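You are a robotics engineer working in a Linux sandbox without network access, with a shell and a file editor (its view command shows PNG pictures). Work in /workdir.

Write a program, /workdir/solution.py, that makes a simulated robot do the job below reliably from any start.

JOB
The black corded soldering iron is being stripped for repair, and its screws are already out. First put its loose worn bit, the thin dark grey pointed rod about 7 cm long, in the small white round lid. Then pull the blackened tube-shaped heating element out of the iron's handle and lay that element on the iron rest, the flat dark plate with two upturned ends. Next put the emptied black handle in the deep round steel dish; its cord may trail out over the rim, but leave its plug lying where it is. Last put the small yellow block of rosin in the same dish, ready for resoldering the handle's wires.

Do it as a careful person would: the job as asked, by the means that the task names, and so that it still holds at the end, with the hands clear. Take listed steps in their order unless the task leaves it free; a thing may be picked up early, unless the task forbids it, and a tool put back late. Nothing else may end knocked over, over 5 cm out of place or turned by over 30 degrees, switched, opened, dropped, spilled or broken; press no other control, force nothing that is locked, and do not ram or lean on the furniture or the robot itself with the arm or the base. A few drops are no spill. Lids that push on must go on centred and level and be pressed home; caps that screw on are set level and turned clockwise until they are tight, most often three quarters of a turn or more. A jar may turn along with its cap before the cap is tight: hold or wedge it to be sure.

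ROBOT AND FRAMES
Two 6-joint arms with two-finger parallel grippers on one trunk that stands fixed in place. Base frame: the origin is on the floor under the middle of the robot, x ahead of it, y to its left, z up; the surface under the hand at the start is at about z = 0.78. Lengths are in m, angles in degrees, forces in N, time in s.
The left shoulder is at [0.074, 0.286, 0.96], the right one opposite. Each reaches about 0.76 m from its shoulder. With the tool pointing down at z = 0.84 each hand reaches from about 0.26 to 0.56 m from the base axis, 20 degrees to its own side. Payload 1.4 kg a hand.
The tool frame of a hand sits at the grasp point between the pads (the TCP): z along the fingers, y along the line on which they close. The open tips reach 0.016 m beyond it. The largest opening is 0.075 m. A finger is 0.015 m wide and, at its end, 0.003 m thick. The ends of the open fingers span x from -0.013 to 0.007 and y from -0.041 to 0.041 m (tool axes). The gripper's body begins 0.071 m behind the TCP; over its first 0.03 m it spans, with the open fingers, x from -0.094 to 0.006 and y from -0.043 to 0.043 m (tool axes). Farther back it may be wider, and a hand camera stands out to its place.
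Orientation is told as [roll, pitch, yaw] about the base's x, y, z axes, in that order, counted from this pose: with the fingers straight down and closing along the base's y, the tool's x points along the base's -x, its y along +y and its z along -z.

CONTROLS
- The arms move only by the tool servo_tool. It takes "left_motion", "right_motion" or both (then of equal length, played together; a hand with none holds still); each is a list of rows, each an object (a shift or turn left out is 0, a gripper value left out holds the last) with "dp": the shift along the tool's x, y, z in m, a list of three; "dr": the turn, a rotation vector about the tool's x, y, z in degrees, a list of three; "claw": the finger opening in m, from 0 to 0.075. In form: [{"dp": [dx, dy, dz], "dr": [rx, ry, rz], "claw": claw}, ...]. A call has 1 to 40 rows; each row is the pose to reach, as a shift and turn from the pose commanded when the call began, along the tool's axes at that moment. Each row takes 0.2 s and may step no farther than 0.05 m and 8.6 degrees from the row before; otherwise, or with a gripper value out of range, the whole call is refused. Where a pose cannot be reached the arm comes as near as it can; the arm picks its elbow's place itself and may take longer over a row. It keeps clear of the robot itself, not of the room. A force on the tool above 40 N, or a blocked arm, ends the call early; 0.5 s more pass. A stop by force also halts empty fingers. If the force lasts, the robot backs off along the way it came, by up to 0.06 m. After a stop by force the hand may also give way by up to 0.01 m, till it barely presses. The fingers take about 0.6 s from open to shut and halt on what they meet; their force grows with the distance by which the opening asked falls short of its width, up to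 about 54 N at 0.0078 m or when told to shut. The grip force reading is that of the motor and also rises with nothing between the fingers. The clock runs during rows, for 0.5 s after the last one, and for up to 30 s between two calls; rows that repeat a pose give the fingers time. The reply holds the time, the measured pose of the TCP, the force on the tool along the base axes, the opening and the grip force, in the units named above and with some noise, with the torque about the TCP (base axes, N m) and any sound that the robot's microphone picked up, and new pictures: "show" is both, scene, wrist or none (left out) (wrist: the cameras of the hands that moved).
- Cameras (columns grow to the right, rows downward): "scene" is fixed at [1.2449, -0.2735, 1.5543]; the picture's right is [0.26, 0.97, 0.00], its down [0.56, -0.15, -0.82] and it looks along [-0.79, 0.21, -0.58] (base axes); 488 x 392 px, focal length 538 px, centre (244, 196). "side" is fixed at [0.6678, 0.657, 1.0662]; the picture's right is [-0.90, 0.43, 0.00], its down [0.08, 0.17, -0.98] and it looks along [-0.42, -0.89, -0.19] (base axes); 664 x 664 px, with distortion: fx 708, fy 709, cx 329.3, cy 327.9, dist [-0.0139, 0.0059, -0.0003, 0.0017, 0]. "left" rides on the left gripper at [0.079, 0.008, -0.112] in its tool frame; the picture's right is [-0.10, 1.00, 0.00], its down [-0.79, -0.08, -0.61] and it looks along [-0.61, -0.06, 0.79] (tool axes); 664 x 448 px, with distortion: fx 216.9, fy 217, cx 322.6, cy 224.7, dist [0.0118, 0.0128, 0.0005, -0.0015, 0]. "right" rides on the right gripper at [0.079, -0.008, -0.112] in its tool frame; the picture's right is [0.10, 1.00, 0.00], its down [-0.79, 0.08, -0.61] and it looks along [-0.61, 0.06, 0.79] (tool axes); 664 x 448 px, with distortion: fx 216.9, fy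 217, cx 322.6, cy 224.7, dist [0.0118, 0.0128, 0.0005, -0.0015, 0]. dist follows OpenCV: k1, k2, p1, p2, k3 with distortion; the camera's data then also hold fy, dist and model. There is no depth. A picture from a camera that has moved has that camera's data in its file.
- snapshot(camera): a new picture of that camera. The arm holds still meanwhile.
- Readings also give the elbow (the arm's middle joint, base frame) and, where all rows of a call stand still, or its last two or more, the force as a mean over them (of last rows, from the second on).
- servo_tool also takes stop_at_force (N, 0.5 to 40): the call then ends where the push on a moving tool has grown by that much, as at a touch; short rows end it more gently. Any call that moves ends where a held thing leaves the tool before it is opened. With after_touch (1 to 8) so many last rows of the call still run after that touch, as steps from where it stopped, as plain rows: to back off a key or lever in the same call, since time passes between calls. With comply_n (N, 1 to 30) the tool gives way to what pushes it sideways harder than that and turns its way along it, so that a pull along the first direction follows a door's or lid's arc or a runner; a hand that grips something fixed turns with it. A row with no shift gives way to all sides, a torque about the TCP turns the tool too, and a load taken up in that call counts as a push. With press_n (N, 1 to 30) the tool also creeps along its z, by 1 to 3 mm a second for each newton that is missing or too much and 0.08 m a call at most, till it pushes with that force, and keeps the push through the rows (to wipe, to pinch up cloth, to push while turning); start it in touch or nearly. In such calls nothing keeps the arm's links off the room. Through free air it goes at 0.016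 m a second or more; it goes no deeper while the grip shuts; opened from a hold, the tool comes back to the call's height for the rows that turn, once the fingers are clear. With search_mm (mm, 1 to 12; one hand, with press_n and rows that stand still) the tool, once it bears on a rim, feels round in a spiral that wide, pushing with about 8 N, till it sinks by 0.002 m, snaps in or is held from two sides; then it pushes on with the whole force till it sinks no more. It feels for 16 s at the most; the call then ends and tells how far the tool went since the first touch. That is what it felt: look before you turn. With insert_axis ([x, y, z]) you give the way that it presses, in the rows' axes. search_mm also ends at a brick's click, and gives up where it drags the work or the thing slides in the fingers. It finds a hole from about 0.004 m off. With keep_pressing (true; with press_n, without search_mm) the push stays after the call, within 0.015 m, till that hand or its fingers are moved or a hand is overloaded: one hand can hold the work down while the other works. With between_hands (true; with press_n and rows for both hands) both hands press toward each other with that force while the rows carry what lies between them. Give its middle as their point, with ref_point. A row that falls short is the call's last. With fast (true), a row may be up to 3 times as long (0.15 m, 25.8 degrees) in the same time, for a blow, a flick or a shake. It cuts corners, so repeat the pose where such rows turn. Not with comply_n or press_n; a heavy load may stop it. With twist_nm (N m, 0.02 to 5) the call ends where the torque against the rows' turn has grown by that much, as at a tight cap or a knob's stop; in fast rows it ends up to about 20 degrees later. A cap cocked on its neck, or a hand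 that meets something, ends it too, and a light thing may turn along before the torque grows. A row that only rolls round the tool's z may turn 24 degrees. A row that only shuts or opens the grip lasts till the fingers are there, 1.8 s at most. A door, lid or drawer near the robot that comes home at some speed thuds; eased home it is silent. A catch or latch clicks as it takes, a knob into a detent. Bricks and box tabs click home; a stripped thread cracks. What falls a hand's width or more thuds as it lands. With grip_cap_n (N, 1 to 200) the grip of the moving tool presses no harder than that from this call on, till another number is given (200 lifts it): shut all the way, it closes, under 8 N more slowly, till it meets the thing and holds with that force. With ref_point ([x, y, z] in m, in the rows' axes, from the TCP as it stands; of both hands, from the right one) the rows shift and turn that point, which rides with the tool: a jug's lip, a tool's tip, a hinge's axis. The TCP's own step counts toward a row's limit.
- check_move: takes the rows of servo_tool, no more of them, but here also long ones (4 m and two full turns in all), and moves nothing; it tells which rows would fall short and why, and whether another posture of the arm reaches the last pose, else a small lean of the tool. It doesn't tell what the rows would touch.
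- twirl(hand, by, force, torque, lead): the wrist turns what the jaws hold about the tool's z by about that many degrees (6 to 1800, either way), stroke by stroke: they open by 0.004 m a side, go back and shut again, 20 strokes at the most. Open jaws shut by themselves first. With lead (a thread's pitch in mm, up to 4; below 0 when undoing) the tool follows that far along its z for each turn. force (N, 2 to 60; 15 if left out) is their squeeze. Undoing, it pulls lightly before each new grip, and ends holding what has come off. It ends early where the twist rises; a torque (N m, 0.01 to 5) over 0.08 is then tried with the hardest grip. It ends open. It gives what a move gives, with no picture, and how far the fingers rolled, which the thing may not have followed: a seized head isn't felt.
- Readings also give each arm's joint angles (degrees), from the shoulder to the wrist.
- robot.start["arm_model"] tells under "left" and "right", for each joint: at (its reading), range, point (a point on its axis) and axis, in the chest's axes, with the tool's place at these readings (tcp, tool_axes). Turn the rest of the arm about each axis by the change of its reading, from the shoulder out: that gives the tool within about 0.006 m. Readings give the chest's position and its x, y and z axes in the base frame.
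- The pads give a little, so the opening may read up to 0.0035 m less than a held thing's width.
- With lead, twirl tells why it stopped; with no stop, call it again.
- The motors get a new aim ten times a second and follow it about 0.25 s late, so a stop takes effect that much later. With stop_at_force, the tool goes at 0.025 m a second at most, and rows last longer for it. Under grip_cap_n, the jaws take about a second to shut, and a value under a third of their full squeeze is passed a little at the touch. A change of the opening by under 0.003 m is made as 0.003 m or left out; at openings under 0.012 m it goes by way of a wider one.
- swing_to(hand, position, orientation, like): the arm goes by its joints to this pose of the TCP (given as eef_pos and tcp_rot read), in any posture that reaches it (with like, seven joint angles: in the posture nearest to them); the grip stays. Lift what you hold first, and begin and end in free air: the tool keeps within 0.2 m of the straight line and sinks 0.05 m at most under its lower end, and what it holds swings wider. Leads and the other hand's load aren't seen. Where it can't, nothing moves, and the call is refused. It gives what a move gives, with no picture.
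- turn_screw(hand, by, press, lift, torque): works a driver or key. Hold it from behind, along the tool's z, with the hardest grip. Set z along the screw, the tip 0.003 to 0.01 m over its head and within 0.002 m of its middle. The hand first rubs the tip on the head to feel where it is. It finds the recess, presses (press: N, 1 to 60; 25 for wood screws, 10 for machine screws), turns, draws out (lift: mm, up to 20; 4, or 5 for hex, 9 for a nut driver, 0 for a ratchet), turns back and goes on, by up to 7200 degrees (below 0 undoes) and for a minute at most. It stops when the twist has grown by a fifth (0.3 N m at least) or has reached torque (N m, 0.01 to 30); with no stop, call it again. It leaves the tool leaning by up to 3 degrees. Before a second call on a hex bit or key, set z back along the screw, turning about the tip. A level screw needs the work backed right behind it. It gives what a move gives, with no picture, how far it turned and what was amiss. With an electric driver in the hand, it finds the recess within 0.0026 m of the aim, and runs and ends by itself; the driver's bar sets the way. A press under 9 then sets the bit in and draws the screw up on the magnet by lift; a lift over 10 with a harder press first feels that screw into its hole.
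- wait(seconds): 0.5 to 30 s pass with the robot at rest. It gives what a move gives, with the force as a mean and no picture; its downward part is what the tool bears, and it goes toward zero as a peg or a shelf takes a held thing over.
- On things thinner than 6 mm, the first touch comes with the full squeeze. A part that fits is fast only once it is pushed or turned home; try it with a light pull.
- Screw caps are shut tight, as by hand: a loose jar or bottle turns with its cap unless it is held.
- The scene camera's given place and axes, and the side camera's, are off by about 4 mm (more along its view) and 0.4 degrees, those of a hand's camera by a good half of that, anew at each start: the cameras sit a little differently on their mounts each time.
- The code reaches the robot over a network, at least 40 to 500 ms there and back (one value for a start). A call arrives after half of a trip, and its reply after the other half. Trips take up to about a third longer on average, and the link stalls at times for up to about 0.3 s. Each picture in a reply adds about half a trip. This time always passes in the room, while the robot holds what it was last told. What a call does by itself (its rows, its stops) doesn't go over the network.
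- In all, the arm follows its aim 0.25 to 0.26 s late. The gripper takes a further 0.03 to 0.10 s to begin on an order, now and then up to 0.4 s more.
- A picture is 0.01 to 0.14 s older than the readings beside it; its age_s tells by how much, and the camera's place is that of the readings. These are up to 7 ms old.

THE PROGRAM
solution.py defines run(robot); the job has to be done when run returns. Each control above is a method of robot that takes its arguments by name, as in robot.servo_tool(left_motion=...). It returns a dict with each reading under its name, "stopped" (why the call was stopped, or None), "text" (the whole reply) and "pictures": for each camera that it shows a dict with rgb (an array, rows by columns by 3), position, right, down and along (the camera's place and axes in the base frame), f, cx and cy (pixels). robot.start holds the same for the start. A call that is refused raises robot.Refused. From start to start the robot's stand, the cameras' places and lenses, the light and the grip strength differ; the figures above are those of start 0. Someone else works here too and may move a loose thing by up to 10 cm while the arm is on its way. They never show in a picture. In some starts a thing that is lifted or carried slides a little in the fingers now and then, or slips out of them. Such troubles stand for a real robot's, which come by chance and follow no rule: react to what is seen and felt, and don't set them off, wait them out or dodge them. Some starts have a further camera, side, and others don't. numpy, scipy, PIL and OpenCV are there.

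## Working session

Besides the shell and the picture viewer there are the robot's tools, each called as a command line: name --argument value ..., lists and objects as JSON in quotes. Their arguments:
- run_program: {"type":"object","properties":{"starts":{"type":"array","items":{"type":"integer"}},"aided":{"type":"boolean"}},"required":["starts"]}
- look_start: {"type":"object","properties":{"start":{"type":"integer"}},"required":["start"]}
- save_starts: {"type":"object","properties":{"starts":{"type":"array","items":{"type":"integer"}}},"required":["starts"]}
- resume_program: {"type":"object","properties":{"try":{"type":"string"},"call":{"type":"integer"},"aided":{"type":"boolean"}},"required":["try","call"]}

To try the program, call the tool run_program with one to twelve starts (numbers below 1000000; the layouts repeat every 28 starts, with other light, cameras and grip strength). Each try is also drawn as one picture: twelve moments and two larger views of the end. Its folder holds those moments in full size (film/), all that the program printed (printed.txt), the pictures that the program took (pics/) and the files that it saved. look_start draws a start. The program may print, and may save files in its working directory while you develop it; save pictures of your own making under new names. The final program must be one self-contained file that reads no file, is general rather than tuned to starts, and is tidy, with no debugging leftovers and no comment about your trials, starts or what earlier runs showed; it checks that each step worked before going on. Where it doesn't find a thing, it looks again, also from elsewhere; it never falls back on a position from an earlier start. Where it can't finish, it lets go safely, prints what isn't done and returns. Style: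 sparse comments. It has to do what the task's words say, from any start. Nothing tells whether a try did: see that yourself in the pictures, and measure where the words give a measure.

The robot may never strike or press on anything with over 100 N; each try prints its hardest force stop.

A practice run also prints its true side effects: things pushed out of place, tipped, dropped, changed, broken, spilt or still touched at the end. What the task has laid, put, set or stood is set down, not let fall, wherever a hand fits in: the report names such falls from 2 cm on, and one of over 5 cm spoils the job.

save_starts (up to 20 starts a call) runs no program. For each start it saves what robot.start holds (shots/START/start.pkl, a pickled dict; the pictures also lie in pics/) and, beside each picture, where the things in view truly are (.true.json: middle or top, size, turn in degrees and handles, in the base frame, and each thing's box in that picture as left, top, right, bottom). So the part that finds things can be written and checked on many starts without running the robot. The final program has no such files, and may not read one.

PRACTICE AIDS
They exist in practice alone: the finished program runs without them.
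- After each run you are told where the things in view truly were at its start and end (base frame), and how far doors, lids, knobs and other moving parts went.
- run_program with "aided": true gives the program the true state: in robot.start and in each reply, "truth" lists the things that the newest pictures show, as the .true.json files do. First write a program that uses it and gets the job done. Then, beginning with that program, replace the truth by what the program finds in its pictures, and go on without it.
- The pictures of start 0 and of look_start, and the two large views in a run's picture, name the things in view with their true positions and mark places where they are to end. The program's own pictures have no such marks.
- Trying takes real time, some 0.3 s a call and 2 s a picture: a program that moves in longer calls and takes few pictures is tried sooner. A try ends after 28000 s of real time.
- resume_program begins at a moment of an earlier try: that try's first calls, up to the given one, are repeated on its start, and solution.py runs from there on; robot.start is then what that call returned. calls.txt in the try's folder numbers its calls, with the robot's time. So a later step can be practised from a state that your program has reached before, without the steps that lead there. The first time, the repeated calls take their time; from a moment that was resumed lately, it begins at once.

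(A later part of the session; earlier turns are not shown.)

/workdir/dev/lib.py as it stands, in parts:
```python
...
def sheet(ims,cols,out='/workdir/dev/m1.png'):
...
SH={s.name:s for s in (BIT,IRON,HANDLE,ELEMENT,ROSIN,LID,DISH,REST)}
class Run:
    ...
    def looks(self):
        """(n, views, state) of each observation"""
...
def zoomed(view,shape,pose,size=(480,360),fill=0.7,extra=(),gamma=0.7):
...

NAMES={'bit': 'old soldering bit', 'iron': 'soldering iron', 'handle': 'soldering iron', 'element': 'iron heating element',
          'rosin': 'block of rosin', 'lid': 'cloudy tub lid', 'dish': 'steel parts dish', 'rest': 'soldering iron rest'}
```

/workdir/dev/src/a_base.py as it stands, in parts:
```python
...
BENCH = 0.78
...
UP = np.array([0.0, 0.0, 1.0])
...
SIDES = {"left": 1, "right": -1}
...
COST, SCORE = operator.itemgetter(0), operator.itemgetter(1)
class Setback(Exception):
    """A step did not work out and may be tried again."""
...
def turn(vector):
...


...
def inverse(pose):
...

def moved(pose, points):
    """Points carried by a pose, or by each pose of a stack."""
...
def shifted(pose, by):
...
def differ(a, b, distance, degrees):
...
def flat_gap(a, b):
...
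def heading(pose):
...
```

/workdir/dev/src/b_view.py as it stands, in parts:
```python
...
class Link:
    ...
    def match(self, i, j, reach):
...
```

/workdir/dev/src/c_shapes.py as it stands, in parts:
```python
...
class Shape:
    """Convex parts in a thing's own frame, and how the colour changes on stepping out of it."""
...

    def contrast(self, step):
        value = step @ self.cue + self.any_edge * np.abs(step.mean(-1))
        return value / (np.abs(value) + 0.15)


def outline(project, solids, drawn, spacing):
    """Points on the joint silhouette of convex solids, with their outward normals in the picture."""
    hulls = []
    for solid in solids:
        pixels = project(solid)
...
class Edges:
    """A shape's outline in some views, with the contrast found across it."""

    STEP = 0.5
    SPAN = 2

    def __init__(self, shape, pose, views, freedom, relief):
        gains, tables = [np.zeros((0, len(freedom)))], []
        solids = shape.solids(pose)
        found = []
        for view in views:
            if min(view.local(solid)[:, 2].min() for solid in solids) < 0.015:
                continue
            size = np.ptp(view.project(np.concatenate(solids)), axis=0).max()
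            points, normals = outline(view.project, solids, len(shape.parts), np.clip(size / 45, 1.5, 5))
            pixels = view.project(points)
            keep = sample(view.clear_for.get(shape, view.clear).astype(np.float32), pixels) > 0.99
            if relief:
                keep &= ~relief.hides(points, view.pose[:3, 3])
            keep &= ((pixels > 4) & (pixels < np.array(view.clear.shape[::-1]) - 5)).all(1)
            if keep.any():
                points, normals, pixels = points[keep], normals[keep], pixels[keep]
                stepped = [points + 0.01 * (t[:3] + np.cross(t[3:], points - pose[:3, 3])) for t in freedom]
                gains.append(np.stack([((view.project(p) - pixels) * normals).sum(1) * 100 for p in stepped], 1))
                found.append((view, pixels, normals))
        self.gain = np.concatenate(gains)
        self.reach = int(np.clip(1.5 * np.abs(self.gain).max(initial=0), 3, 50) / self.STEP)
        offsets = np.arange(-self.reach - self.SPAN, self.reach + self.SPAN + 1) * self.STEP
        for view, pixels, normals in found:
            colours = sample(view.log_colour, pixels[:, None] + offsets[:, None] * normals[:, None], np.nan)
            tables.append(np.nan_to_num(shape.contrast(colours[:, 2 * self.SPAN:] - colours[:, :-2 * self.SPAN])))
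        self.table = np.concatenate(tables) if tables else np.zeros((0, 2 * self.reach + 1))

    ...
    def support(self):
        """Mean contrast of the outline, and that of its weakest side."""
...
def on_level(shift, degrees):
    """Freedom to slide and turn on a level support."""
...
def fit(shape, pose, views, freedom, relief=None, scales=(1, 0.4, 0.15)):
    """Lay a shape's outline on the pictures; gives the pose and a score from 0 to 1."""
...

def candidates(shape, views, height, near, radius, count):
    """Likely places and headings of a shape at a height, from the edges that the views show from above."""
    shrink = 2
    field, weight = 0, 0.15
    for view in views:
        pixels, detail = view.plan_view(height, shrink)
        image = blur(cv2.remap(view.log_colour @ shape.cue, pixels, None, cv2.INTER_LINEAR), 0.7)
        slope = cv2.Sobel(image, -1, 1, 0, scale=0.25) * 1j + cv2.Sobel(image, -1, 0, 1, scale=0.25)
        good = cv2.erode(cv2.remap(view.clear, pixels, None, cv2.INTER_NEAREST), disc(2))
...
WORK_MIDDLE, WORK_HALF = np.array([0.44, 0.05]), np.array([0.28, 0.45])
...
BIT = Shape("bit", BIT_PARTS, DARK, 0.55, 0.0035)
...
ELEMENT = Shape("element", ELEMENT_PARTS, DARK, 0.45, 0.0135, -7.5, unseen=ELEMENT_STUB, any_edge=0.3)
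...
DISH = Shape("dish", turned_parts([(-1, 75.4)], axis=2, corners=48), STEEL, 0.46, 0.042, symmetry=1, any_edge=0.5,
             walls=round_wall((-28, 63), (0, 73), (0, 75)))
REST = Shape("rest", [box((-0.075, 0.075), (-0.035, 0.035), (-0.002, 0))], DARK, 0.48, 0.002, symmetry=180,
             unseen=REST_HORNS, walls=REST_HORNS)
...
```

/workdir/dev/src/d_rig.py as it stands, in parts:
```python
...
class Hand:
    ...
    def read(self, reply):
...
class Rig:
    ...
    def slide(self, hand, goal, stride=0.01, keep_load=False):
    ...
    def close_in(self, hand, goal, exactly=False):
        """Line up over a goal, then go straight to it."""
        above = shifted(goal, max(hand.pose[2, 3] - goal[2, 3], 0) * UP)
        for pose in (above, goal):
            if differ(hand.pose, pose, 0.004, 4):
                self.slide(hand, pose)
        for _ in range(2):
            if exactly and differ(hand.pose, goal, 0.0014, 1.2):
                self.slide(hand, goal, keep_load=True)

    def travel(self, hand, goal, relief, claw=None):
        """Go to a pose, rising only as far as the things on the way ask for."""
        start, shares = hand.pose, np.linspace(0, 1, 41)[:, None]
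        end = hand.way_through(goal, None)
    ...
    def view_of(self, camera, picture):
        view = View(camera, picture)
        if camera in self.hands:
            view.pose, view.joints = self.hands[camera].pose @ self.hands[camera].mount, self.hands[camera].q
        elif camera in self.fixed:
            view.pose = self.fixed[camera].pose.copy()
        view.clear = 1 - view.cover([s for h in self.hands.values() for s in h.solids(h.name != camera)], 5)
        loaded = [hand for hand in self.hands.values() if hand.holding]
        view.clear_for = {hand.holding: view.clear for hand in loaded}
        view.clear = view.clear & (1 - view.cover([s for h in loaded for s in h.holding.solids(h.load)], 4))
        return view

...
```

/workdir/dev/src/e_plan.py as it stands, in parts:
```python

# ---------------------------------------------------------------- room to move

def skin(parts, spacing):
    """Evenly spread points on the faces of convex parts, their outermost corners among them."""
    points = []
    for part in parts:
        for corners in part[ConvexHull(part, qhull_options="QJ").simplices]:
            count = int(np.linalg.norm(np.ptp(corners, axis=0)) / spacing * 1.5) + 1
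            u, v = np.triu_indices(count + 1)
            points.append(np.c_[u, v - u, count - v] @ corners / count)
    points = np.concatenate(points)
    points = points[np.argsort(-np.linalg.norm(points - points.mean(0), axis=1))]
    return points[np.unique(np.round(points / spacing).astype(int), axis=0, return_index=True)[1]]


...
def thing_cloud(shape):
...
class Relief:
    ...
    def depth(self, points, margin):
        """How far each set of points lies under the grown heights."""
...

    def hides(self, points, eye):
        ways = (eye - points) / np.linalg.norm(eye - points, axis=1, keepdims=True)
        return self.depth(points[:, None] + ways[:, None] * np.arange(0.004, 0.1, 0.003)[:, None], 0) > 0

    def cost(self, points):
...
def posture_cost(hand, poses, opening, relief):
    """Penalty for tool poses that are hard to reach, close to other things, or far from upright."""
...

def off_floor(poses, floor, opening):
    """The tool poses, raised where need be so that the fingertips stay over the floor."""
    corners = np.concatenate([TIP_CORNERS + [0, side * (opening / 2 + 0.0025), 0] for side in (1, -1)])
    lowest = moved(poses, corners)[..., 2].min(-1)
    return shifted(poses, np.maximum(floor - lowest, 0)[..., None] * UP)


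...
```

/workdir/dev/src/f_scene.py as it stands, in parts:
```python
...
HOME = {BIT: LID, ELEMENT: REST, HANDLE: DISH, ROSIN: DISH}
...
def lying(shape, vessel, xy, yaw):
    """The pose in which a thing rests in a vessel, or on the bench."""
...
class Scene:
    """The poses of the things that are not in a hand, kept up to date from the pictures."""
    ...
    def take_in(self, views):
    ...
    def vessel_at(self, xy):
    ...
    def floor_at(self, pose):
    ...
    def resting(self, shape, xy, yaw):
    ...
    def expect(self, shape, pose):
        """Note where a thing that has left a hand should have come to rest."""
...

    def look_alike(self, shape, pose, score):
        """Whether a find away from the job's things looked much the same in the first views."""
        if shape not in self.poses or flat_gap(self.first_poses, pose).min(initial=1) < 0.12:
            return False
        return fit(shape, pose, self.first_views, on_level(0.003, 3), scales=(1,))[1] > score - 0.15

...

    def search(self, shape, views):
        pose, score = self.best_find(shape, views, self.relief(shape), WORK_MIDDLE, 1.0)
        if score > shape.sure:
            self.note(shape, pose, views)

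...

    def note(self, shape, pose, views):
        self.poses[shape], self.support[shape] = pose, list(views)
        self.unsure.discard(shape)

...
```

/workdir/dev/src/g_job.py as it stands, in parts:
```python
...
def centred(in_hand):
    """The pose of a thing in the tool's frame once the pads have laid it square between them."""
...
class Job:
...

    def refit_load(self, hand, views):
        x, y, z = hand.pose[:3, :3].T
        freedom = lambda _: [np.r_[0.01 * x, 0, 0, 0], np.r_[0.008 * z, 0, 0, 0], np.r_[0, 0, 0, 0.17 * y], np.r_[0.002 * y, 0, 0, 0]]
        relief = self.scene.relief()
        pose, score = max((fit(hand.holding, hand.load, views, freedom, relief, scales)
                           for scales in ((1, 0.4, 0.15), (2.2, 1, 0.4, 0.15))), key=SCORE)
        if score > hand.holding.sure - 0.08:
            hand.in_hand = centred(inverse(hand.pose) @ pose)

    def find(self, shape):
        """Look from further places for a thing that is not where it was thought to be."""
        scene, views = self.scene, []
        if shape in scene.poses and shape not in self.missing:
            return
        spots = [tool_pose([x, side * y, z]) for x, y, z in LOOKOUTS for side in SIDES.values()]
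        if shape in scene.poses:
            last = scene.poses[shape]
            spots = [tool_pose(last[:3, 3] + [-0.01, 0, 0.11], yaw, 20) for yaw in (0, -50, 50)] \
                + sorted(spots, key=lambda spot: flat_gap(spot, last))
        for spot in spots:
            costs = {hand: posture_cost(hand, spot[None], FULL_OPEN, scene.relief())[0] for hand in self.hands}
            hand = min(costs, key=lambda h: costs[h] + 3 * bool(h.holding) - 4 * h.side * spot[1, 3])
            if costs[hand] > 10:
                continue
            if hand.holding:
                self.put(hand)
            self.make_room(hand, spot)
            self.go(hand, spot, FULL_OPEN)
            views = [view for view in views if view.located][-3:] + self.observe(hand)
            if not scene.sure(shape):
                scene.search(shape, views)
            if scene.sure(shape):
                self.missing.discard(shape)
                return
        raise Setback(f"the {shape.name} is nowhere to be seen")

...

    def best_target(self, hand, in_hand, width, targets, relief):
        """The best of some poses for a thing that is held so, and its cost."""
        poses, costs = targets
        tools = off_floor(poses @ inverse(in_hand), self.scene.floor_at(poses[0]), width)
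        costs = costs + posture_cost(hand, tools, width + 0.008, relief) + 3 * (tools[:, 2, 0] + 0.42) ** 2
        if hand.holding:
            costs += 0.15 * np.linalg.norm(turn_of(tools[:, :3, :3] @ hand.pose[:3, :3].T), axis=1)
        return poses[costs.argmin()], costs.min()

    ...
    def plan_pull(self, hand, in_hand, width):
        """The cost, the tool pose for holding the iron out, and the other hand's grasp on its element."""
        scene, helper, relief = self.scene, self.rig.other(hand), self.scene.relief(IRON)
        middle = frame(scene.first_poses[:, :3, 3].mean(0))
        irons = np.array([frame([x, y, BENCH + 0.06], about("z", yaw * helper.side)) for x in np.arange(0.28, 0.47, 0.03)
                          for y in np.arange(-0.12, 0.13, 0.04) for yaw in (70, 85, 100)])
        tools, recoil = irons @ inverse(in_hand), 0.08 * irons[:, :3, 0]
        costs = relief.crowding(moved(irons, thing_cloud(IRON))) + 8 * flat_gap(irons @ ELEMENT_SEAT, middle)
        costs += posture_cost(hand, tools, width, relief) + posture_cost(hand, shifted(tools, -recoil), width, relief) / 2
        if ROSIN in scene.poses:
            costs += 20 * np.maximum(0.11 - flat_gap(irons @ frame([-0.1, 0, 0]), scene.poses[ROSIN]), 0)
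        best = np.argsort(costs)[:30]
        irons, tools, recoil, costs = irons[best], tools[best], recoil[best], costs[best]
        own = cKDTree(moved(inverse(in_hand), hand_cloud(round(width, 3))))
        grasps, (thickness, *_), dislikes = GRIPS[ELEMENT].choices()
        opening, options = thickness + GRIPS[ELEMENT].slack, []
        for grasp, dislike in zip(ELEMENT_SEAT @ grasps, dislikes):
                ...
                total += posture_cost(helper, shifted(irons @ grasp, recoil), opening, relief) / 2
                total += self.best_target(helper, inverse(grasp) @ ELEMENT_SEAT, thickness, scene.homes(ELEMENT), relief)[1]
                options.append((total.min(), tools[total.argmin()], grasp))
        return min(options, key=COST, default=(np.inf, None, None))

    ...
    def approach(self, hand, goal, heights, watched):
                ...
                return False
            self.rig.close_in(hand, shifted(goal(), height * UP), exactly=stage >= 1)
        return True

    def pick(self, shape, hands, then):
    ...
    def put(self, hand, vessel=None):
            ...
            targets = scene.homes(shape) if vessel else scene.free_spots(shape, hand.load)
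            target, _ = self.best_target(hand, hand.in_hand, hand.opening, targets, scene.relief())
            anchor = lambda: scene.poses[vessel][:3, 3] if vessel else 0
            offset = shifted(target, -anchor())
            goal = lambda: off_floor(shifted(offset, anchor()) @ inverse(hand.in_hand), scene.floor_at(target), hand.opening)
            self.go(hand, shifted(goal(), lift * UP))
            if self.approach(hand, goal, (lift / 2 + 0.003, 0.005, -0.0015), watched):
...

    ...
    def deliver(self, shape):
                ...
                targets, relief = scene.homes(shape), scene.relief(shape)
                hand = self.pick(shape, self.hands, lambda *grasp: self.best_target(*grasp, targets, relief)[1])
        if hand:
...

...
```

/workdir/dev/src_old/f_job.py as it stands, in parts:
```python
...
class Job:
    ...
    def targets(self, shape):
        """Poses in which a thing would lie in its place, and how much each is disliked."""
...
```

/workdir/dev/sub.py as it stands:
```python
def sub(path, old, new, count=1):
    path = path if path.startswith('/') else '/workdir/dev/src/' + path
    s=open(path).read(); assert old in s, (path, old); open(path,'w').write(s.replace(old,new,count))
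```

```bash
cd /workdir && cp -r dev/src dev/src_007 && python3 - <<'E'
exec(open('dev/sub.py').read())
# ---- shapes
sub('c_shapes.py','''    def contrast(self, step):
        value = step @ self.cue + self.any_edge * np.abs(step.mean(-1))
        return value / (np.abs(value) + 0.15)
''','''    def contrast(self, step):
        value = step @ self.cue + self.any_edge * np.abs(step.mean(-1))
        return value / (np.abs(value) + 0.15)

    @functools.cached_property
    def tone_on_tone(self):
        """The shape as it looks on a smooth ground of its own colour, where any faint edge counts."""
        return Shape(self.name, self.parts, (0, 0, 0), self.sure, unseen=self.unseen, any_edge=1.5)
''')
sub('c_shapes.py','''    """A shape's outline in some views, with the contrast found across it."""
''','''    """A shape's outline in some views, the contrast found across it, and how plainly it shows."""
''')
sub('c_shapes.py','''        found = []
        for view in views:''','''        found, self.plain = [], 0.0
        for view in views:''')
sub('c_shapes.py','view.clear_for.get(shape, view.clear)','view.clear_for.get(shape.name, view.clear)')
sub('d_rig.py','view.clear_for = {hand.holding: view.clear','view.clear_for = {hand.holding.name: view.clear')
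sub('c_shapes.py','''            if keep.any():
''','''            if keep.any():
                self.plain = max(self.plain, min(keep.mean() / 0.55, 1) * (1 if view.camera in SIDES else 0.65))
''')
sub('c_shapes.py','''def candidates(''','''def plainness(shape, pose, views, relief):
    """From 0 to 1, the last when a hand's camera has most of the outline in view."""
    return Edges(shape, pose, views, np.eye(6)[:1] * 1e-4, relief).plain


def candidates(''')
# ---- relief
sub('e_plan.py','''    def hides(self''','''    def buries(self, points):
        return (self.depth(points[:, None], 1) > 0).mean() > 0.5

    def hides(self''')
sub('e_plan.py','''def off_floor(''','''def laying(shape, targets, in_hand):
    """Tool poses that lay a held thing at the targets, tilted back where the camera would meet the bench."""
    tools = targets @ inverse(in_hand)
    excess = np.maximum(np.arcsin(-tools[:, 2, 0]) - np.radians(STEEPEST_LEAN), 0)
    tools[:, :3, :3] = turn(tools[:, :3, 1] * excess[:, None]) @ tools[:, :3, :3]
    loads, corners = tools @ in_hand, np.concatenate(shape.parts)[::3]
    shift = targets[:, :3, 3] - loads[:, :3, 3]
    shift[:, 2] = moved(targets, corners)[..., 2].min(1) - moved(loads, corners)[..., 2].min(1)
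    return shifted(tools, shift), np.degrees(excess)


def off_floor(''')
sub('e_plan.py','''def skin(''','''STEEPEST_LEAN = 43


def skin(''')
sub('e_plan.py','''# ---------------------------------------------------------------- room to move

STEEP''','''# ---------------------------------------------------------------- room to move

STEEP''')
# ---- scene
s=open('dev/src/f_scene.py').read()
a=s.index('    def look_alike'); b=s.index('    def note(')
s=s[:a]+'''    def match(self, shape, pose, *how, **options):
        dark_on_dark = shape in (BIT, ELEMENT) and self.vessel_at(pose[:3, 3]) is REST
        return fit(shape.tone_on_tone if dark_on_dark else shape, pose, *how, **options)

    def look_alike(self, shape, pose, score):
        """Whether a find away from the job's things looked much the same in the first views."""
        if shape not in self.poses or flat_gap(self.first_poses, pose).min(initial=1) < 0.12:
            return False
        return fit(shape, pose, self.first_views, on_level(0.003, 3), scales=(1,))[1] > score - 0.15

    def best_find(self, shape, views, relief, near, radius):
        """The likeliest pose within a radius; its score counts for less where it does not show plainly."""
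        spots = candidates(shape, views, shape.height, near, radius, 8)
        if HOME.get(shape) is DISH and DISH in self.poses:
            height = lying(shape, DISH, near, 0)[2, 3] - BENCH
            spots += candidates(shape, views, height, self.poses[DISH][:3, 3], 0.06, 3)
        if shape in (BIT, ELEMENT) and REST in self.poses:
            rest = self.poses[REST]
            spots += [(moved(rest, [x, y, 0]), heading(rest) + yaw)
                      for x in (-0.008, 0.008) for y in (-0.014, 0, 0.014) for yaw in (0, 180)]

        def rate(xy, yaw):
            pose, score = self.match(shape, self.resting(shape, xy, yaw), views, on_level(0.008, 8 * (shape.symmetry > 1)), relief)
            if score < 0.25 or relief.buries(moved(pose, thing_cloud(shape))) or self.look_alike(shape, pose, score):
                return pose, 0.0
            return pose, score * plainness(shape, pose, views, relief)

        pose, score = max((rate(*spot) for spot in spots), key=SCORE, default=(None, 0.0))
        if score and shape.slope:
            return max((pose, score), rate(pose[:2, 3], heading(pose) + 180), key=SCORE)
        return pose, score

    def search(self, shape, views, radius=1.0):
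        near = self.poses[shape][:3, 3] if shape in self.poses else WORK_MIDDLE
        pose, score = self.best_find(shape, views, self.relief(shape), near, radius)
        if score > shape.sure:
            self.note(shape, pose, views)

    def track(self, shape, views):
        before, relief = self.poses[shape], self.relief(shape)
        plain = plainness(shape, before, views, relief)
        if plain < 0.5:
            return
        freedom = on_level(0.006, 5 * (shape.symmetry > 1))
        pose, score = self.match(shape, before, views, freedom, relief)
        if differ(before, pose, 0.004, 4):
            pose, score = self.match(shape, pose, views, freedom, relief)
        score = score * plain if differ(before, pose, 0.006, 8) else score + 0.08
        if score < shape.sure + 0.08:
            pose, score = max((pose, score), self.best_find(shape, views, relief, before[:3, 3], 0.15), key=SCORE)
        if score < shape.sure:
            if plain > 0.65:
                self.unsure.add(shape)
            return
        if not differ(before, pose, 0.003, 3):
            views = [view for view in self.support[shape] if view.located][-3:] + views
            pose, _ = self.match(shape, pose, views, freedom, relief, scales=(0.4, 0.15))
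        elif plain <= 0.65 and not differ(before, pose, 0.006, 8):
            return
        self.note(shape, pose, views)

'''+s[b:]
open('dev/src/f_scene.py','w').write(s)
E
grep -n "search(" dev/src/*.py
```

```text
dev/src/f_scene.py:31:            self.search(shape, views)
dev/src/f_scene.py:91:    def search(self, shape, views, radius=1.0):
dev/src/g_job.py:80:                scene.search(shape, views)
```

```bash
cd /workdir && python3 - <<'E'
exec(open('dev/sub.py').read())
sub('f_scene.py','''    def search(self, shape, views, radius=1.0):
        near = self.poses[shape][:3, 3] if shape in self.poses else WORK_MIDDLE
        pose, score = self.best_find(shape, views, self.relief(shape), near, radius)
''','''    def search(self, shape, views):
        pose, score = self.best_find(shape, views, self.relief(shape), WORK_MIDDLE, 1.0)
''')
sub('f_scene.py','''        if score < shape.sure:
            if plain > 0.65:
                self.unsure.add(shape)
            return
''','''        if plain < 0.7 and (score < shape.sure or not differ(before, pose, 0.006, 8)):
            return
        if score < shape.sure:
            self.unsure.add(shape)
            return
''')
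sub('f_scene.py','''        elif plain <= 0.65 and not differ(before, pose, 0.006, 8):
            return
''','')
sub('f_scene.py','''    def track(self, shape, views):
''','''    def track(self, shape, views):
        """Follow a thing from its last pose; a poor view counts only where it shows it elsewhere."""
''')
# ---- job
s=open('dev/src/g_job.py').read()
a=s.index('    def refit_load'); b=s.index('    def find(')
s=s[:a]+'''    def refit_load(self, hand, views):
        """See how a thing sits in the fingers; a big change has to fit clearly better."""
        shape, relief, (x, y, z) = hand.holding, self.scene.relief(), hand.pose[:3, :3].T
        if plainness(shape, hand.load, views, relief) < 0.5:
            return
        ways = [np.r_[0.01 * x, 0, 0, 0], np.r_[0.008 * z, 0, 0, 0], np.r_[0.002 * y, 0, 0, 0], np.r_[0, 0, 0, 0.17 * y]]
        match = lambda ways, *scales: self.scene.match(shape, hand.load, views, lambda _: ways, relief, scales)
        pose, score = match(ways[:3], 0.3, 0.15)
        pose, score = max((pose, score + 0.04), match(ways, 1, 0.4, 0.15), key=SCORE)
        pose, score = max((pose, score + 0.04), match(ways, 2.2, 1, 0.4, 0.15), key=SCORE)
        if score > shape.sure:
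            hand.in_hand = centred(inverse(hand.pose) @ pose)

'''+s[b:]
open('dev/src/g_job.py','w').write(s)
sub('g_job.py','''    def best_target(self, hand, in_hand, width, targets, relief):
        """The best of some poses for a thing that is held so, and its cost."""
        poses, costs = targets
        tools = off_floor(poses @ inverse(in_hand), self.scene.floor_at(poses[0]), width)
        costs = costs + posture_cost(hand, tools, width + 0.008, relief) + 3 * (tools[:, 2, 0] + 0.42) ** 2
''','''    def best_target(self, shape, hand, in_hand, width, targets, relief):
        """The best of some poses for a thing that is held so, and its cost."""
        poses, costs = targets
        tools, tilts = laying(shape, poses, in_hand)
        tools = off_floor(tools, self.scene.floor_at(poses[0]), width)
        costs = costs + posture_cost(hand, tools, width + 0.008, relief) + 3 * (tools[:, 2, 0] + 0.42) ** 2 + tilts / 5
''')
sub('g_job.py','self.best_target(helper, inverse(grasp)','self.best_target(ELEMENT, helper, inverse(grasp)')
sub('g_job.py','self.best_target(hand, hand.in_hand,','self.best_target(shape, hand, hand.in_hand,')
sub('g_job.py','self.best_target(*grasp, targets','self.best_target(shape, *grasp, targets')
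sub('g_job.py','''            goal = lambda: off_floor(shifted(offset, anchor()) @ inverse(hand.in_hand), scene.floor_at(target), hand.opening)
''','''            tool = lambda: laying(shape, shifted(offset, anchor())[None], hand.in_hand)[0][0]
            goal = lambda: off_floor(tool(), scene.floor_at(target), hand.opening)
''')
sub('g_job.py','''            self.rig.close_in(hand, shifted(goal(), height * UP), exactly=stage >= 1)
        return True
''','''            if not self.rig.close_in(hand, shifted(goal(), height * UP), exactly=stage >= 1):
                if hand.holding and stage:
                    break
                raise Setback(f"something is in the way of the {hand.name} hand")
        return True
''')
sub('d_rig.py','''        """Line up over a goal, then go straight to it."""''','''        """Line up over a goal, then go straight to it; false if the hand is held up well over it."""''')
sub('d_rig.py','''        for _ in range(2):
            if exactly and differ(hand.pose, goal, 0.0014, 1.2):
                self.slide(hand, goal, keep_load=True)
''','''        for _ in range(2):
            if hand.pose[2, 3] > goal[2, 3] + 0.009:
                return False
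            if exactly and differ(hand.pose, goal, 0.0014, 1.2):
                self.slide(hand, goal, keep_load=True)
        return True
''')
E
cat > dev/e3.py <<'E'
# replay of the tracking on logged views
exec(open('/workdir/dev/lib.py').read())
np.set_printoptions(precision=1)
class FH: pass
for tag in sys.argv[2:]:
    R=Run(tag); prev=R.states[min(R.states)]; t0=time.process_time()
    first=[R.view(r['n'],r['camera']) for r in R.recs if r['n']<=min(R.states)]
    for v in first: v.located=True
    if sys.argv[1]=='noside': first=[v for v in first if v.camera!='side']
    sc=Scene(); sc.take_in(first); print(tag,[s.name for s in sc.poses],round(time.process_time()-t0))
    for n,recs,st in R.looks():
        T=st['truth']; views=[R.view(*r) for r in recs]
        if sys.argv[1]=='noside': views=[v for v in views if v.camera!='side']
        for v in views: v.clear_for={s.name:c for s,c in v.clear_for.items()}
        for k in st['held']: sc.poses.pop(SH[k],None)
        for k,p in prev['held'].items():
            if k in st['poses']: sc.expect(SH[k],st['poses'][k] if np.linalg.norm(st['poses'][k][:2,3]-p[:2,3])<0.01 else p)
        out=[]
        for s in list(sc.poses):
            pl=plainness(s,sc.poses[s],views,sc.relief(s)); sc.track(s,views)
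            e=(sc.poses[s][:2,3]-T[NAMES[s.name]]['centre'][:2])*1000
            out.append(f"{s.name[:3]}{pl:.1f}"+('?' if s in sc.unsure else '')+(f'{e}' if np.linalg.norm(e)>4.5 else ''))
        for k,p in st['held'].items(): out.append(f'HELD {k} {plainness(SH[k],p,views,sc.relief()):.1f}')
        print(' ',n,''.join(v.camera[0] for v in views),' '.join(out)); prev=st
    print('cpu',round(time.process_time()-t0))
E
export OMP_NUM_THREADS=1 OPENBLAS_NUM_THREADS=1
python3 dev/e3.py noside 007_start3 007_start5 > dev/e3a.txt 2>&1 &
python3 dev/e3.py side 007_start4 007_start6; wait; cat dev/e3a.txt
```

```text
007_start4 ['dish', 'lid', 'rest', 'iron', 'rosin', 'bit'] 7
  11 lss dis0.7 lid0.7 res1.0 iro1.0 ros1.0 bit1.0?[-66.5 -40. ]
  16 lss dis1.0 lid0.7 res0.7 iro1.0 ros1.0 bit0.7
  20 lss dis1.0 lid0.7 res0.7 iro1.0 ros1.0 bit1.0
  26 lss dis1.0 lid0.7 res0.7 iro1.0 ros1.0 bit1.0
  37 lrss dis1.0 lid0.7 res0.9 iro1.0 ros1.0 bit1.0
  41 lss dis0.7 lid1.0 res1.0 iro1.0 ros0.7 bit1.0
  45 lss dis0.7 lid0.7 res1.0 iro1.0 ros0.7 bit1.0
  51 lss dis0.7 lid0.7 res0.9 iro1.0 ros0.7 bit1.0
  59 lss dis0.7 lid1.0 res1.0 iro1.0 ros0.7 HELD bit 0.7
  63 lss dis1.0 lid1.0 res0.7 iro0.7 ros0.7 HELD bit 0.7
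  67 lss dis1.0 lid1.0 res0.7 iro0.7 ros0.7 HELD bit 0.7
  73 lss dis1.0 lid1.0 res0.7 iro0.7 ros0.7 HELD bit 0.7
  82 lss dis1.0 lid1.0 res0.7 iro0.7 ros0.7 bit1.0
  87 rss dis0.7 lid1.0 res0.7 iro1.0 ros1.0 bit1.0
  92 rss dis0.7 lid1.0 res0.7 iro1.0 ros1.0 bit1.0
  96 rss dis0.7 lid1.0 res0.7 iro1.0 ros1.0 bit1.0
  102 rss dis0.7 lid1.0 res0.7 ros1.0 bit1.0 HELD iron 0.7
  109 lrss dis1.0 lid1.0 res1.0 ros1.0 bit1.0 iro1.0
  113 rss dis0.7 lid1.0 res0.7 ros1.0 bit1.0 iro1.0
  117 rss dis0.7 lid1.0 res0.7 ros1.0 bit1.0 iro1.0
  123 rss dis0.7 lid0.8 res0.7 ros1.0 bit1.0 iro1.0
  128 rss dis0.7 lid1.0 res0.7 ros1.0 bit1.0 HELD iron 0.7
  133 rss dis1.0 lid0.7 res0.7 ros1.0 bit0.7 HELD iron 0.7
  137 lrss dis1.0 lid0.7 res0.7 ros1.0 bit1.0 HELD iron 1.0
  142 lrss dis1.0 lid0.7 res0.7 ros1.0 bit0.7 HELD iron 1.0
  148 lrss dis1.0 lid0.7 res0.7 ros1.0 bit0.7 HELD iron 1.0
  161 lrss dis1.0 lid0.9 res0.7 ros1.0 bit1.0 HELD element 0.6 HELD handle 0.5
  165 lss dis1.0 lid1.0 res1.0 ros0.0 bit1.0 HELD element 0.6 HELD handle 0.6
  171 lrss dis1.0 lid1.0 res1.0 ros1.0 bit0.8 HELD element 0.6 HELD handle 0.6
  175 lss dis1.0 lid1.0 res1.0 ros0.5 bit0.8 HELD element 0.6 HELD handle 0.6
  179 lss dis1.0 lid1.0 res1.0 ros0.6 bit0.8 HELD element 0.6 HELD handle 0.6
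  184 lrss dis1.0 lid1.0 res1.0 ros1.0 bit0.7 HELD element 0.6 HELD handle 0.6
  188 lss dis1.0 lid1.0 res1.0 ros0.4 bit0.8 HELD element 0.6 HELD handle 0.6
  193 lrss dis1.0 lid1.0 res1.0 ros1.0 bit0.8 HELD element 0.7 HELD handle 0.6
  197 lss dis1.0 lid1.0 res1.0 ros0.7 bit1.0 HELD element 0.7 HELD handle 0.6
  201 lss dis1.0 lid1.0 res1.0 ros0.7 bit0.9 HELD element 0.7 HELD handle 0.6
  207 lss dis1.0 lid1.0 res1.0 ros0.7 bit0.7 HELD element 0.7 HELD handle 0.6
  217 lss dis1.0 lid1.0 res0.9 ros0.0 bit1.0 ele1.0[-4.7  1.7] HELD handle 0.6
  222 rss dis1.0 lid1.0 res0.7 ros0.6 bit1.0 ele0.7[-4.7  1.7] HELD handle 0.7
  227 rss dis1.0 lid1.0 res0.7 ros0.3 bit1.0 ele0.7[-4.7  1.7] HELD handle 0.7
  234 rss dis1.0 lid1.0 res0.7 ros0.3 bit1.0 ele0.7[-4.7  1.7] HELD handle 0.7
  242 rss dis1.0 lid1.0 res0.7 ros0.7 bit1.0 ele0.7[-4.7  1.7] han1.0
  247 rss dis0.9 lid0.8 res0.7 ros1.0 bit0.7 ele0.7[-4.7  1.7] han1.0
  252 rss dis0.7 lid0.7 res0.7 ros1.0 bit0.7 ele0.7[-4.7  1.7] han0.7
  259 rss dis0.7 lid0.7 res0.7 ros1.0 bit0.7 ele0.7[-4.7  1.7] han0.7
  267 rss dis0.8 lid1.0 res0.7 bit1.0 ele0.7[-4.7  1.7] han0.7 HELD rosin 0.9
  272 rss dis1.0 lid0.7 res0.7 bit0.7 ele0.7[-4.7  1.7] han1.0 HELD rosin 1.0
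  277 rss dis1.0 lid0.7 res0.7 bit0.8 ele0.7[-4.7  1.7] han1.0 HELD rosin 0.4
  284 rss dis1.0 lid0.7 res0.7 bit0.7 ele0.7[-4.7  1.7] han1.0 HELD rosin 0.3
  293 rss dis1.0 lid1.0 res0.7 bit1.0 ele0.7[-4.7  1.7] han1.0 ros1.0
  297 lrss dis1.0 lid1.0 res1.0 bit1.0 ele1.0 han1.0 ros1.0
cpu 37
007_start6 ['dish', 'lid', 'rest', 'iron', 'rosin', 'bit'] 6
  11 lss dis0.7 lid0.7 res1.0 iro1.0 ros1.0 bit1.0
  16 lss dis0.7 lid0.7 res1.0 iro1.0 ros0.7 bit1.0
  21 lss dis0.7 lid0.7 res1.0 iro1.0 ros0.7 bit1.0
  29 lss dis0.7 lid0.8 res1.0 iro1.0 ros0.8 HELD bit 0.6
  33 lss dis1.0 lid1.0 res0.7 iro0.7 ros0.7 HELD bit 0.7
  38 lss dis1.0 lid1.0 res0.7 iro0.7 ros0.7 HELD bit 0.7
  44 lss dis1.0 lid1.0 res0.7 iro0.7 ros0.7 HELD bit 0.6
  53 lss dis1.0 lid1.0 res0.7 iro0.7 ros0.7 bit1.0
  58 rss dis0.7 lid1.0 res0.7 iro1.0 ros1.0 bit1.0
  62 rss dis0.7 lid1.0 res0.7 iro1.0 ros1.0 bit1.0
  67 rss dis0.7 lid1.0 res0.7 iro1.0 ros1.0 bit1.0
  72 rss dis0.8 lid1.0 res0.7 ros1.0 bit1.0 HELD iron 0.7
  77 rss dis1.0 lid0.7 res0.7 ros0.9 bit0.7 HELD iron 0.7
  81 lrss dis1.0 lid0.7 res0.7 ros0.8 bit0.7 HELD iron 1.0
  86 lrss dis1.0 lid0.7 res0.7 ros0.8 bit0.7 HELD iron 1.0
  92 lrss dis1.0 lid0.7 res0.7 ros0.8 bit0.7 HELD iron 1.0
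  106 lrss dis1.0 lid0.7 res0.7 ros1.0 bit0.7 HELD element 0.6 HELD handle 0.7
  110 lss dis1.0 lid1.0 res1.0 ros0.7 bit1.0 HELD element 0.6 HELD handle 0.7
  115 lss dis1.0 lid1.0 res1.0 ros0.7 bit1.0 HELD element 0.5 HELD handle 0.7
  120 lss dis1.0 lid1.0 res1.0 ros0.7 bit1.0 HELD element 0.5 HELD handle 0.7
  129 lss dis1.0 lid1.0 res1.0 ros0.7 bit1.0 ele1.0 HELD handle 0.7
  134 rss dis1.0 lid1.0 res0.7 ros0.7 bit1.0 ele0.9 HELD handle 0.7
  139 rss dis1.0 lid1.0 res0.7 ros0.7 bit1.0 ele0.7 HELD handle 0.7
  145 rss dis1.0 lid1.0 res0.7 ros0.7 bit1.0 ele0.7 HELD handle 0.7
  153 rss dis1.0 lid1.0 res0.7 ros0.7 bit1.0 ele0.8 han1.0
  158 lss dis0.7 lid0.7 res0.7 ros1.0 bit0.7 ele0.7 han0.7
  163 lss dis0.7 lid0.7 res0.7 ros1.0 bit0.7 ele0.7 han0.7
  168 lss dis0.7 lid0.7 res0.7 ros1.0 bit0.7 ele0.7 han0.7
  175 lss dis0.7 lid0.7 res0.7 bit0.7 ele0.7 han0.7 HELD rosin 1.0
  179 lss dis1.0 lid0.7 res0.7 bit0.7 ele0.7 han1.0 HELD rosin 1.0
  184 lss dis1.0 lid0.7 res0.7 bit0.7 ele0.7 han0.7 HELD rosin 0.9
  191 lss dis0.9 lid0.7 res0.7 bit0.7 ele0.7 han0.7 HELD rosin 0.3
  197 lss dis1.0 lid0.7 res0.7 bit0.7 ele0.7 han0.8 HELD rosin 1.0
  201 lss dis1.0 lid0.7 res0.7 bit0.7 ele0.7 han0.7 HELD rosin 0.9
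  206 lss dis1.0 lid0.7 res0.7 bit0.7 ele0.7 han0.7 HELD rosin 1.0
  211 lss dis1.0 lid0.7 res0.7 bit0.7 ele0.7 han0.7 HELD rosin 0.9
  218 lss dis0.9 lid0.7 res0.7 bit0.7 ele0.7 han0.7 HELD rosin 0.3
  226 lss dis1.0 lid0.7 res0.7 bit0.7 ele0.7 han1.0 ros1.0
  230 lrss dis1.0 lid1.0 res1.0 bit1.0 ele1.0 han1.0 ros1.0
cpu 26
007_start3 ['dish', 'lid', 'rest', 'iron', 'rosin', 'bit'] 6
  11 ls dis0.0 lid0.5 res1.0 iro1.0 ros1.0 bit1.0
  16 ls dis0.0 lid0.4 res1.0 iro1.0 ros0.7 bit1.0
  20 ls dis0.0 lid0.1 res1.0 iro1.0 ros0.7 bit1.0
  27 ls dis0.0 lid0.8 res1.0 iro1.0 ros0.8 HELD bit 0.6
  31 ls dis1.0 lid1.0 res0.7 iro0.2 ros0.7 HELD bit 0.6
  36 ls dis1.0 lid1.0 res0.7 iro0.2 ros0.7 HELD bit 0.6
  40 ls dis1.0 lid1.0 res0.7 iro0.2 ros0.7 HELD bit 0.6
  49 ls dis1.0 lid1.0 res0.7 iro0.2 ros0.7 bit1.0
  54 rs dis0.9 lid1.0 res0.0 iro1.0 ros1.0 bit1.0
  59 rs dis0.7 lid1.0 res0.1 iro1.0 ros1.0 bit1.0
  65 rs dis0.7 lid1.0 res0.2 iro1.0 ros1.0 bit1.0
  71 rs dis0.9 lid1.0 res0.1 ros1.0 bit1.0 HELD iron 0.7
  76 rs dis1.0 lid0.8[-0.5  5. ] res0.4 ros0.7 bit0.5 HELD iron 0.7
  80 lrs dis1.0 lid0.7 res0.4 ros0.7 bit0.5 HELD iron 1.0
  85 lrs dis1.0 lid0.8 res0.3 ros0.7 bit0.5 HELD iron 1.0
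  90 lrs dis1.0 lid0.7[-0.5  5. ] res0.3 ros0.7 bit0.5 HELD iron 1.0
  100 lrs dis1.0 lid0.3[-0.5  5. ] res0.2 ros1.0 bit1.0 HELD element 0.6 HELD handle 0.4
  104 ls dis1.0 lid1.0[9.7 2. ] res1.0 ros0.7 bit1.0 HELD element 0.5 HELD handle 0.2
  108 ls dis1.0 lid1.0[9.6 2.2] res1.0 ros0.7 bit1.0 HELD element 0.5 HELD handle 0.2
  113 ls dis1.0 lid1.0[10.2  2.6] res1.0 ros0.7 bit1.0 HELD element 0.5 HELD handle 0.2
  122 ls dis1.0 lid1.0[ 7.5 -2.1] res1.0 ros0.7 bit1.0 ele1.0 HELD handle 0.2
  126 ls dis1.0 lid1.0 res1.0 ros0.7 bit0.8 ele1.0 HELD handle 0.2
  130 ls dis1.0 lid1.0 res1.0 ros1.0 bit1.0 ele1.0 HELD handle 0.2
  134 ls dis0.6 lid1.0 res1.0 ros0.7 bit1.0 ele1.0 HELD handle 0.2
  138 lrs dis1.0 lid1.0 res1.0 ros1.0 bit1.0 ele1.0 HELD handle 0.6
  142 rs dis1.0 lid1.0[ 5.7 12.8] res0.0 ros1.0 bit0.5 ele0.0 HELD handle 0.7
  146 rs dis1.0 lid1.0[ 7.9 15.2] res0.0 ros1.0 bit0.7 ele0.0 HELD handle 0.7
  152 rs dis1.0 lid1.0[15.5 26.3] res0.0 ros1.0 bit0.5 ele0.0 HELD handle 0.7
  161 rs dis1.0 lid1.0[3.2 8.7] res0.7 ros1.0 bit1.0 ele1.0 han1.0?[-0.2  9.5]
  166 lrs dis1.0 lid1.0 res1.0 ros1.0 bit1.0 ele1.0 han1.0
  171 rs dis1.0 lid0.0 res0.0 ros0.7 bit0.0 ele0.0 han0.5
  177 lrs dis1.0 lid0.2 res1.0 ros0.7 bit0.0 ele1.0 han1.0
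  181 rs dis1.0 lid0.7 res0.1 ros0.7 bit0.7 ele0.0 han0.7
  185 rs dis0.3 lid0.5 res0.2 ros0.7 bit0.7 ele0.0 han0.7
  189 rs dis1.0 lid0.6 res0.5 ros1.0 bit0.3 ele0.3 han1.0
  193 rs dis0.8 lid1.0 res0.7 ros1.0 bit1.0 ele0.2 han1.0
  197 rs dis0.4 lid1.0 res0.7 ros1.0 bit1.0 ele0.9[3.6 3.3] han1.0
  202 ls dis0.0 lid0.0 res0.5 ros0.8 bit0.0 ele0.6[3.6 3.3] han1.0
  207 ls dis0.0 lid0.0 res0.5 ros1.0 bit0.0 ele0.5[3.6 3.3] han1.0
  212 ls dis0.0 lid0.0 res0.5 ros0.7 bit0.0 ele0.5[3.6 3.3] han1.0
  218 ls dis0.0 lid0.0 res0.5 ros1.0 bit0.0 ele0.6[3.6 3.3] han1.0
  222 ls dis0.0 lid0.0 res0.5 ros1.0 bit0.0 ele0.4[3.6 3.3] han1.0
  227 ls dis0.0 lid0.0 res0.5 ros1.0 bit0.0 ele0.4[3.6 3.3] han0.7
  231 ls dis0.0 lid0.0 res0.5 ros0.7 bit0.0 ele0.6[3.6 3.3] han1.0
  236 ls dis0.0 lid0.0 res0.5 ros0.7 bit0.0 ele0.6[3.6 3.3] han1.0
  240 ls dis0.0 lid0.0 res0.5 ros0.7 bit0.0 ele0.5[3.6 3.3] han1.0
  248 lrs dis0.0 lid0.0 res0.6 ros1.0 bit0.0 ele1.0[3.8 3.7] han1.0
  252 ls dis0.0 lid0.0 res0.5 ros1.0 bit0.0 ele0.6[-3.3  7.5] han1.0
  256 ls dis0.0 lid0.0 res0.5 ros0.7 bit0.0 ele0.5[-3.3  7.5] han1.0
  262 ls dis0.0 lid0.0 res0.5 ros0.7 bit0.0 ele0.4[-3.3  7.5] han1.0
  269 lrs dis0.0 lid0.0 res0.6 ros1.0 bit0.0 ele1.0[-0.3  8.3] han1.0
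  273 ls dis0.0 lid0.0 res0.5 ros1.0 bit0.0 ele0.5[-0.3  8.3] han1.0
  277 ls dis0.0 lid0.0 res0.5 ros0.8 bit0.0 ele0.5[-0.3  8.3] han1.0
  281 ls dis0.0 lid0.0 res0.5 ros0.7 bit0.0 ele0.4[-0.3  8.3] han1.0
  288 lrs dis0.0 lid0.0 res0.6 ros1.0 bit0.0 ele1.0[ 5.4 10.2] han1.0
  292 ls dis0.0 lid0.0 res0.5 ros1.0 bit0.0 ele0.5[ 5.4 10.2] han1.0
  296 ls dis0.0 lid0.0 res0.5 ros0.7 bit0.0 ele0.5[ 5.4 10.2] han1.0
  302 ls dis0.0 lid0.0 res0.5 ros0.7 bit0.0 ele0.4[ 5.4 10.2] han1.0
  310 lrs dis0.0 lid0.0 res0.6 ros1.0 bit0.0 ele1.0[ 5.2 10. ] han1.0
cpu 30
007_start5 ['dish', 'lid', 'rest', 'iron', 'rosin', 'bit'] 6
  11 ls dis0.7 lid0.9 res1.0 iro1.0 ros1.0 bit1.0
  16 ls dis0.7 lid0.7 res1.0 iro1.0 ros0.7 bit1.0
  22 ls dis0.7 lid0.7 res1.0 iro1.0 ros0.7 bit1.0
  30 ls dis0.7 lid0.8 res1.0 iro1.0 ros0.7 HELD bit 0.5
  34 ls dis1.0 lid1.0 res0.4 iro0.7 ros0.7 HELD bit 0.5
  39 ls dis1.0 lid1.0 res0.3 iro0.7 ros0.7 HELD bit 0.5
  45 ls dis1.0 lid1.0 res0.3 iro0.7 ros0.7 HELD bit 0.5
  53 ls dis1.0 lid1.0 res0.5 iro0.7 ros0.7 bit1.0
  58 rs dis0.9 lid1.0 res0.7 iro1.0 ros1.0 bit1.0
  63 rs dis0.7 lid1.0 res0.7 iro1.0 ros1.0 bit1.0
  67 rs dis0.7 lid1.0 res0.7 iro1.0 ros1.0 bit1.0
  72 rs dis0.9 lid1.0 res0.7 ros1.0 bit1.0 HELD iron 0.7
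  77 rs dis1.0 lid0.9 res0.7 ros0.3 bit0.8 HELD iron 0.7
  81 lrs dis1.0 lid0.9 res0.7 ros0.3 bit0.8 HELD iron 1.0
  86 lrs dis1.0 lid0.9 res0.7 ros0.3 bit0.8 HELD iron 1.0
  93 lrs dis1.0 lid0.9 res0.7 ros0.3 bit0.8 HELD iron 1.0
  105 lrs dis1.0 lid0.7 res0.7 ros1.0 bit1.0 HELD element 0.7 HELD handle 0.7
  109 ls dis1.0 lid1.0? res1.0 ros0.0 bit1.0 HELD element 0.5 HELD handle 0.7
  113 ls dis1.0 lid1.0 res1.0 ros0.0 bit1.0 HELD element 0.5 HELD handle 0.7
  119 ls dis1.0 lid1.0 res1.0 ros0.0 bit1.0 HELD element 0.6 HELD handle 0.7
  127 ls dis1.0 lid1.0? res1.0 ros0.0 bit1.0 ele1.0 HELD handle 0.7
  132 rs dis1.0 lid1.0 res0.7 ros0.1 bit1.0 ele0.7 HELD handle 0.7
  137 rs dis1.0 lid1.0 res0.7 ros0.0 bit1.0 ele0.7 HELD handle 0.7
  141 rs dis1.0 lid1.0 res0.7 ros0.1 bit1.0 ele0.7 HELD handle 0.6
  149 rs dis1.0 lid1.0 res0.7 ros0.2 bit1.0 ele0.7 han1.0
  154 ls dis0.7 lid0.7 res0.7 ros1.0 bit0.7 ele0.7 han0.7
  158 ls dis0.7 lid0.7 res0.7 ros1.0 bit0.7 ele0.7 han0.7
  163 ls dis0.7 lid0.7 res0.7 ros1.0 bit0.7 ele0.7 han0.7
  169 ls dis0.7 lid0.7 res0.7 bit0.7 ele0.7 han0.7 HELD rosin 0.9
  173 ls dis1.0 lid0.7 res0.7 bit0.7 ele0.7 han1.0 HELD rosin 1.0
  177 ls dis1.0 lid0.7 res0.7 bit0.7 ele0.7 han0.7 HELD rosin 0.9
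  181 ls dis0.8 lid0.7 res0.7 bit0.7 ele0.7 han0.7 HELD rosin 0.4
  190 ls dis1.0 lid0.7 res0.7 bit0.7 ele0.7 han1.0 ros1.0
  194 lrs dis1.0 lid1.0 res1.0 bit1.0 ele1.0 han1.0 ros1.0
cpu 20
```

```bash
cd /workdir && cat > dev/e4.py <<'E'
exec(open('/workdir/dev/lib.py').read())
R=Run(sys.argv[1]); name=sys.argv[2]; shape=SH[name]; ims=[]
for n,recs,st in R.looks():
    if str(n) not in sys.argv[3:]: continue
    views=[v for v in (R.view(*r) for r in recs) if v.camera!='side']
    sc=Scene(); sc.poses={SH[k]:p for k,p in st['poses'].items()}
    p=sc.poses[shape]; rel=sc.relief(shape)
    q,s=sc.match(shape,p,views,on_level(0.006,5*(shape.symmetry>1)),rel); q2,s2=sc.match(shape,q,views,on_level(0.006,5*(shape.symmetry>1)),rel)
    print(n,sc.match(shape,p,views,on_level(0.001,0),rel)[1],(q-p)[:2,3]*1000,s,(q2-p)[:2,3]*1000,s2)
    ims+=[zoomed(v,shape,p,size=(400,300),fill=0.5,gamma=1.5) for v in views]
sheet(ims,4)
E
python3 dev/e4.py 007_start3 lid 104 122 142 152
```

```text
104 0.10649805843009642 [9.0587 0.7085] 0.5512717219256251 [9.5467 0.9712] 0.5569177684967601
122 0.046631562989157244 [ 6.8248 -3.4146] 0.602930911007699 [ 6.8604 -3.4523] 0.6013599744132929
142 0.6312679154556053 [4.6086 8.7265] 0.6521036244465328 [ 5.8709 12.3124] 0.6549691176557082
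152 0.5551903278147008 [7.2224 9.2701] 0.6043549173450811 [11.6829 17.8216] 0.6152023952692697
```

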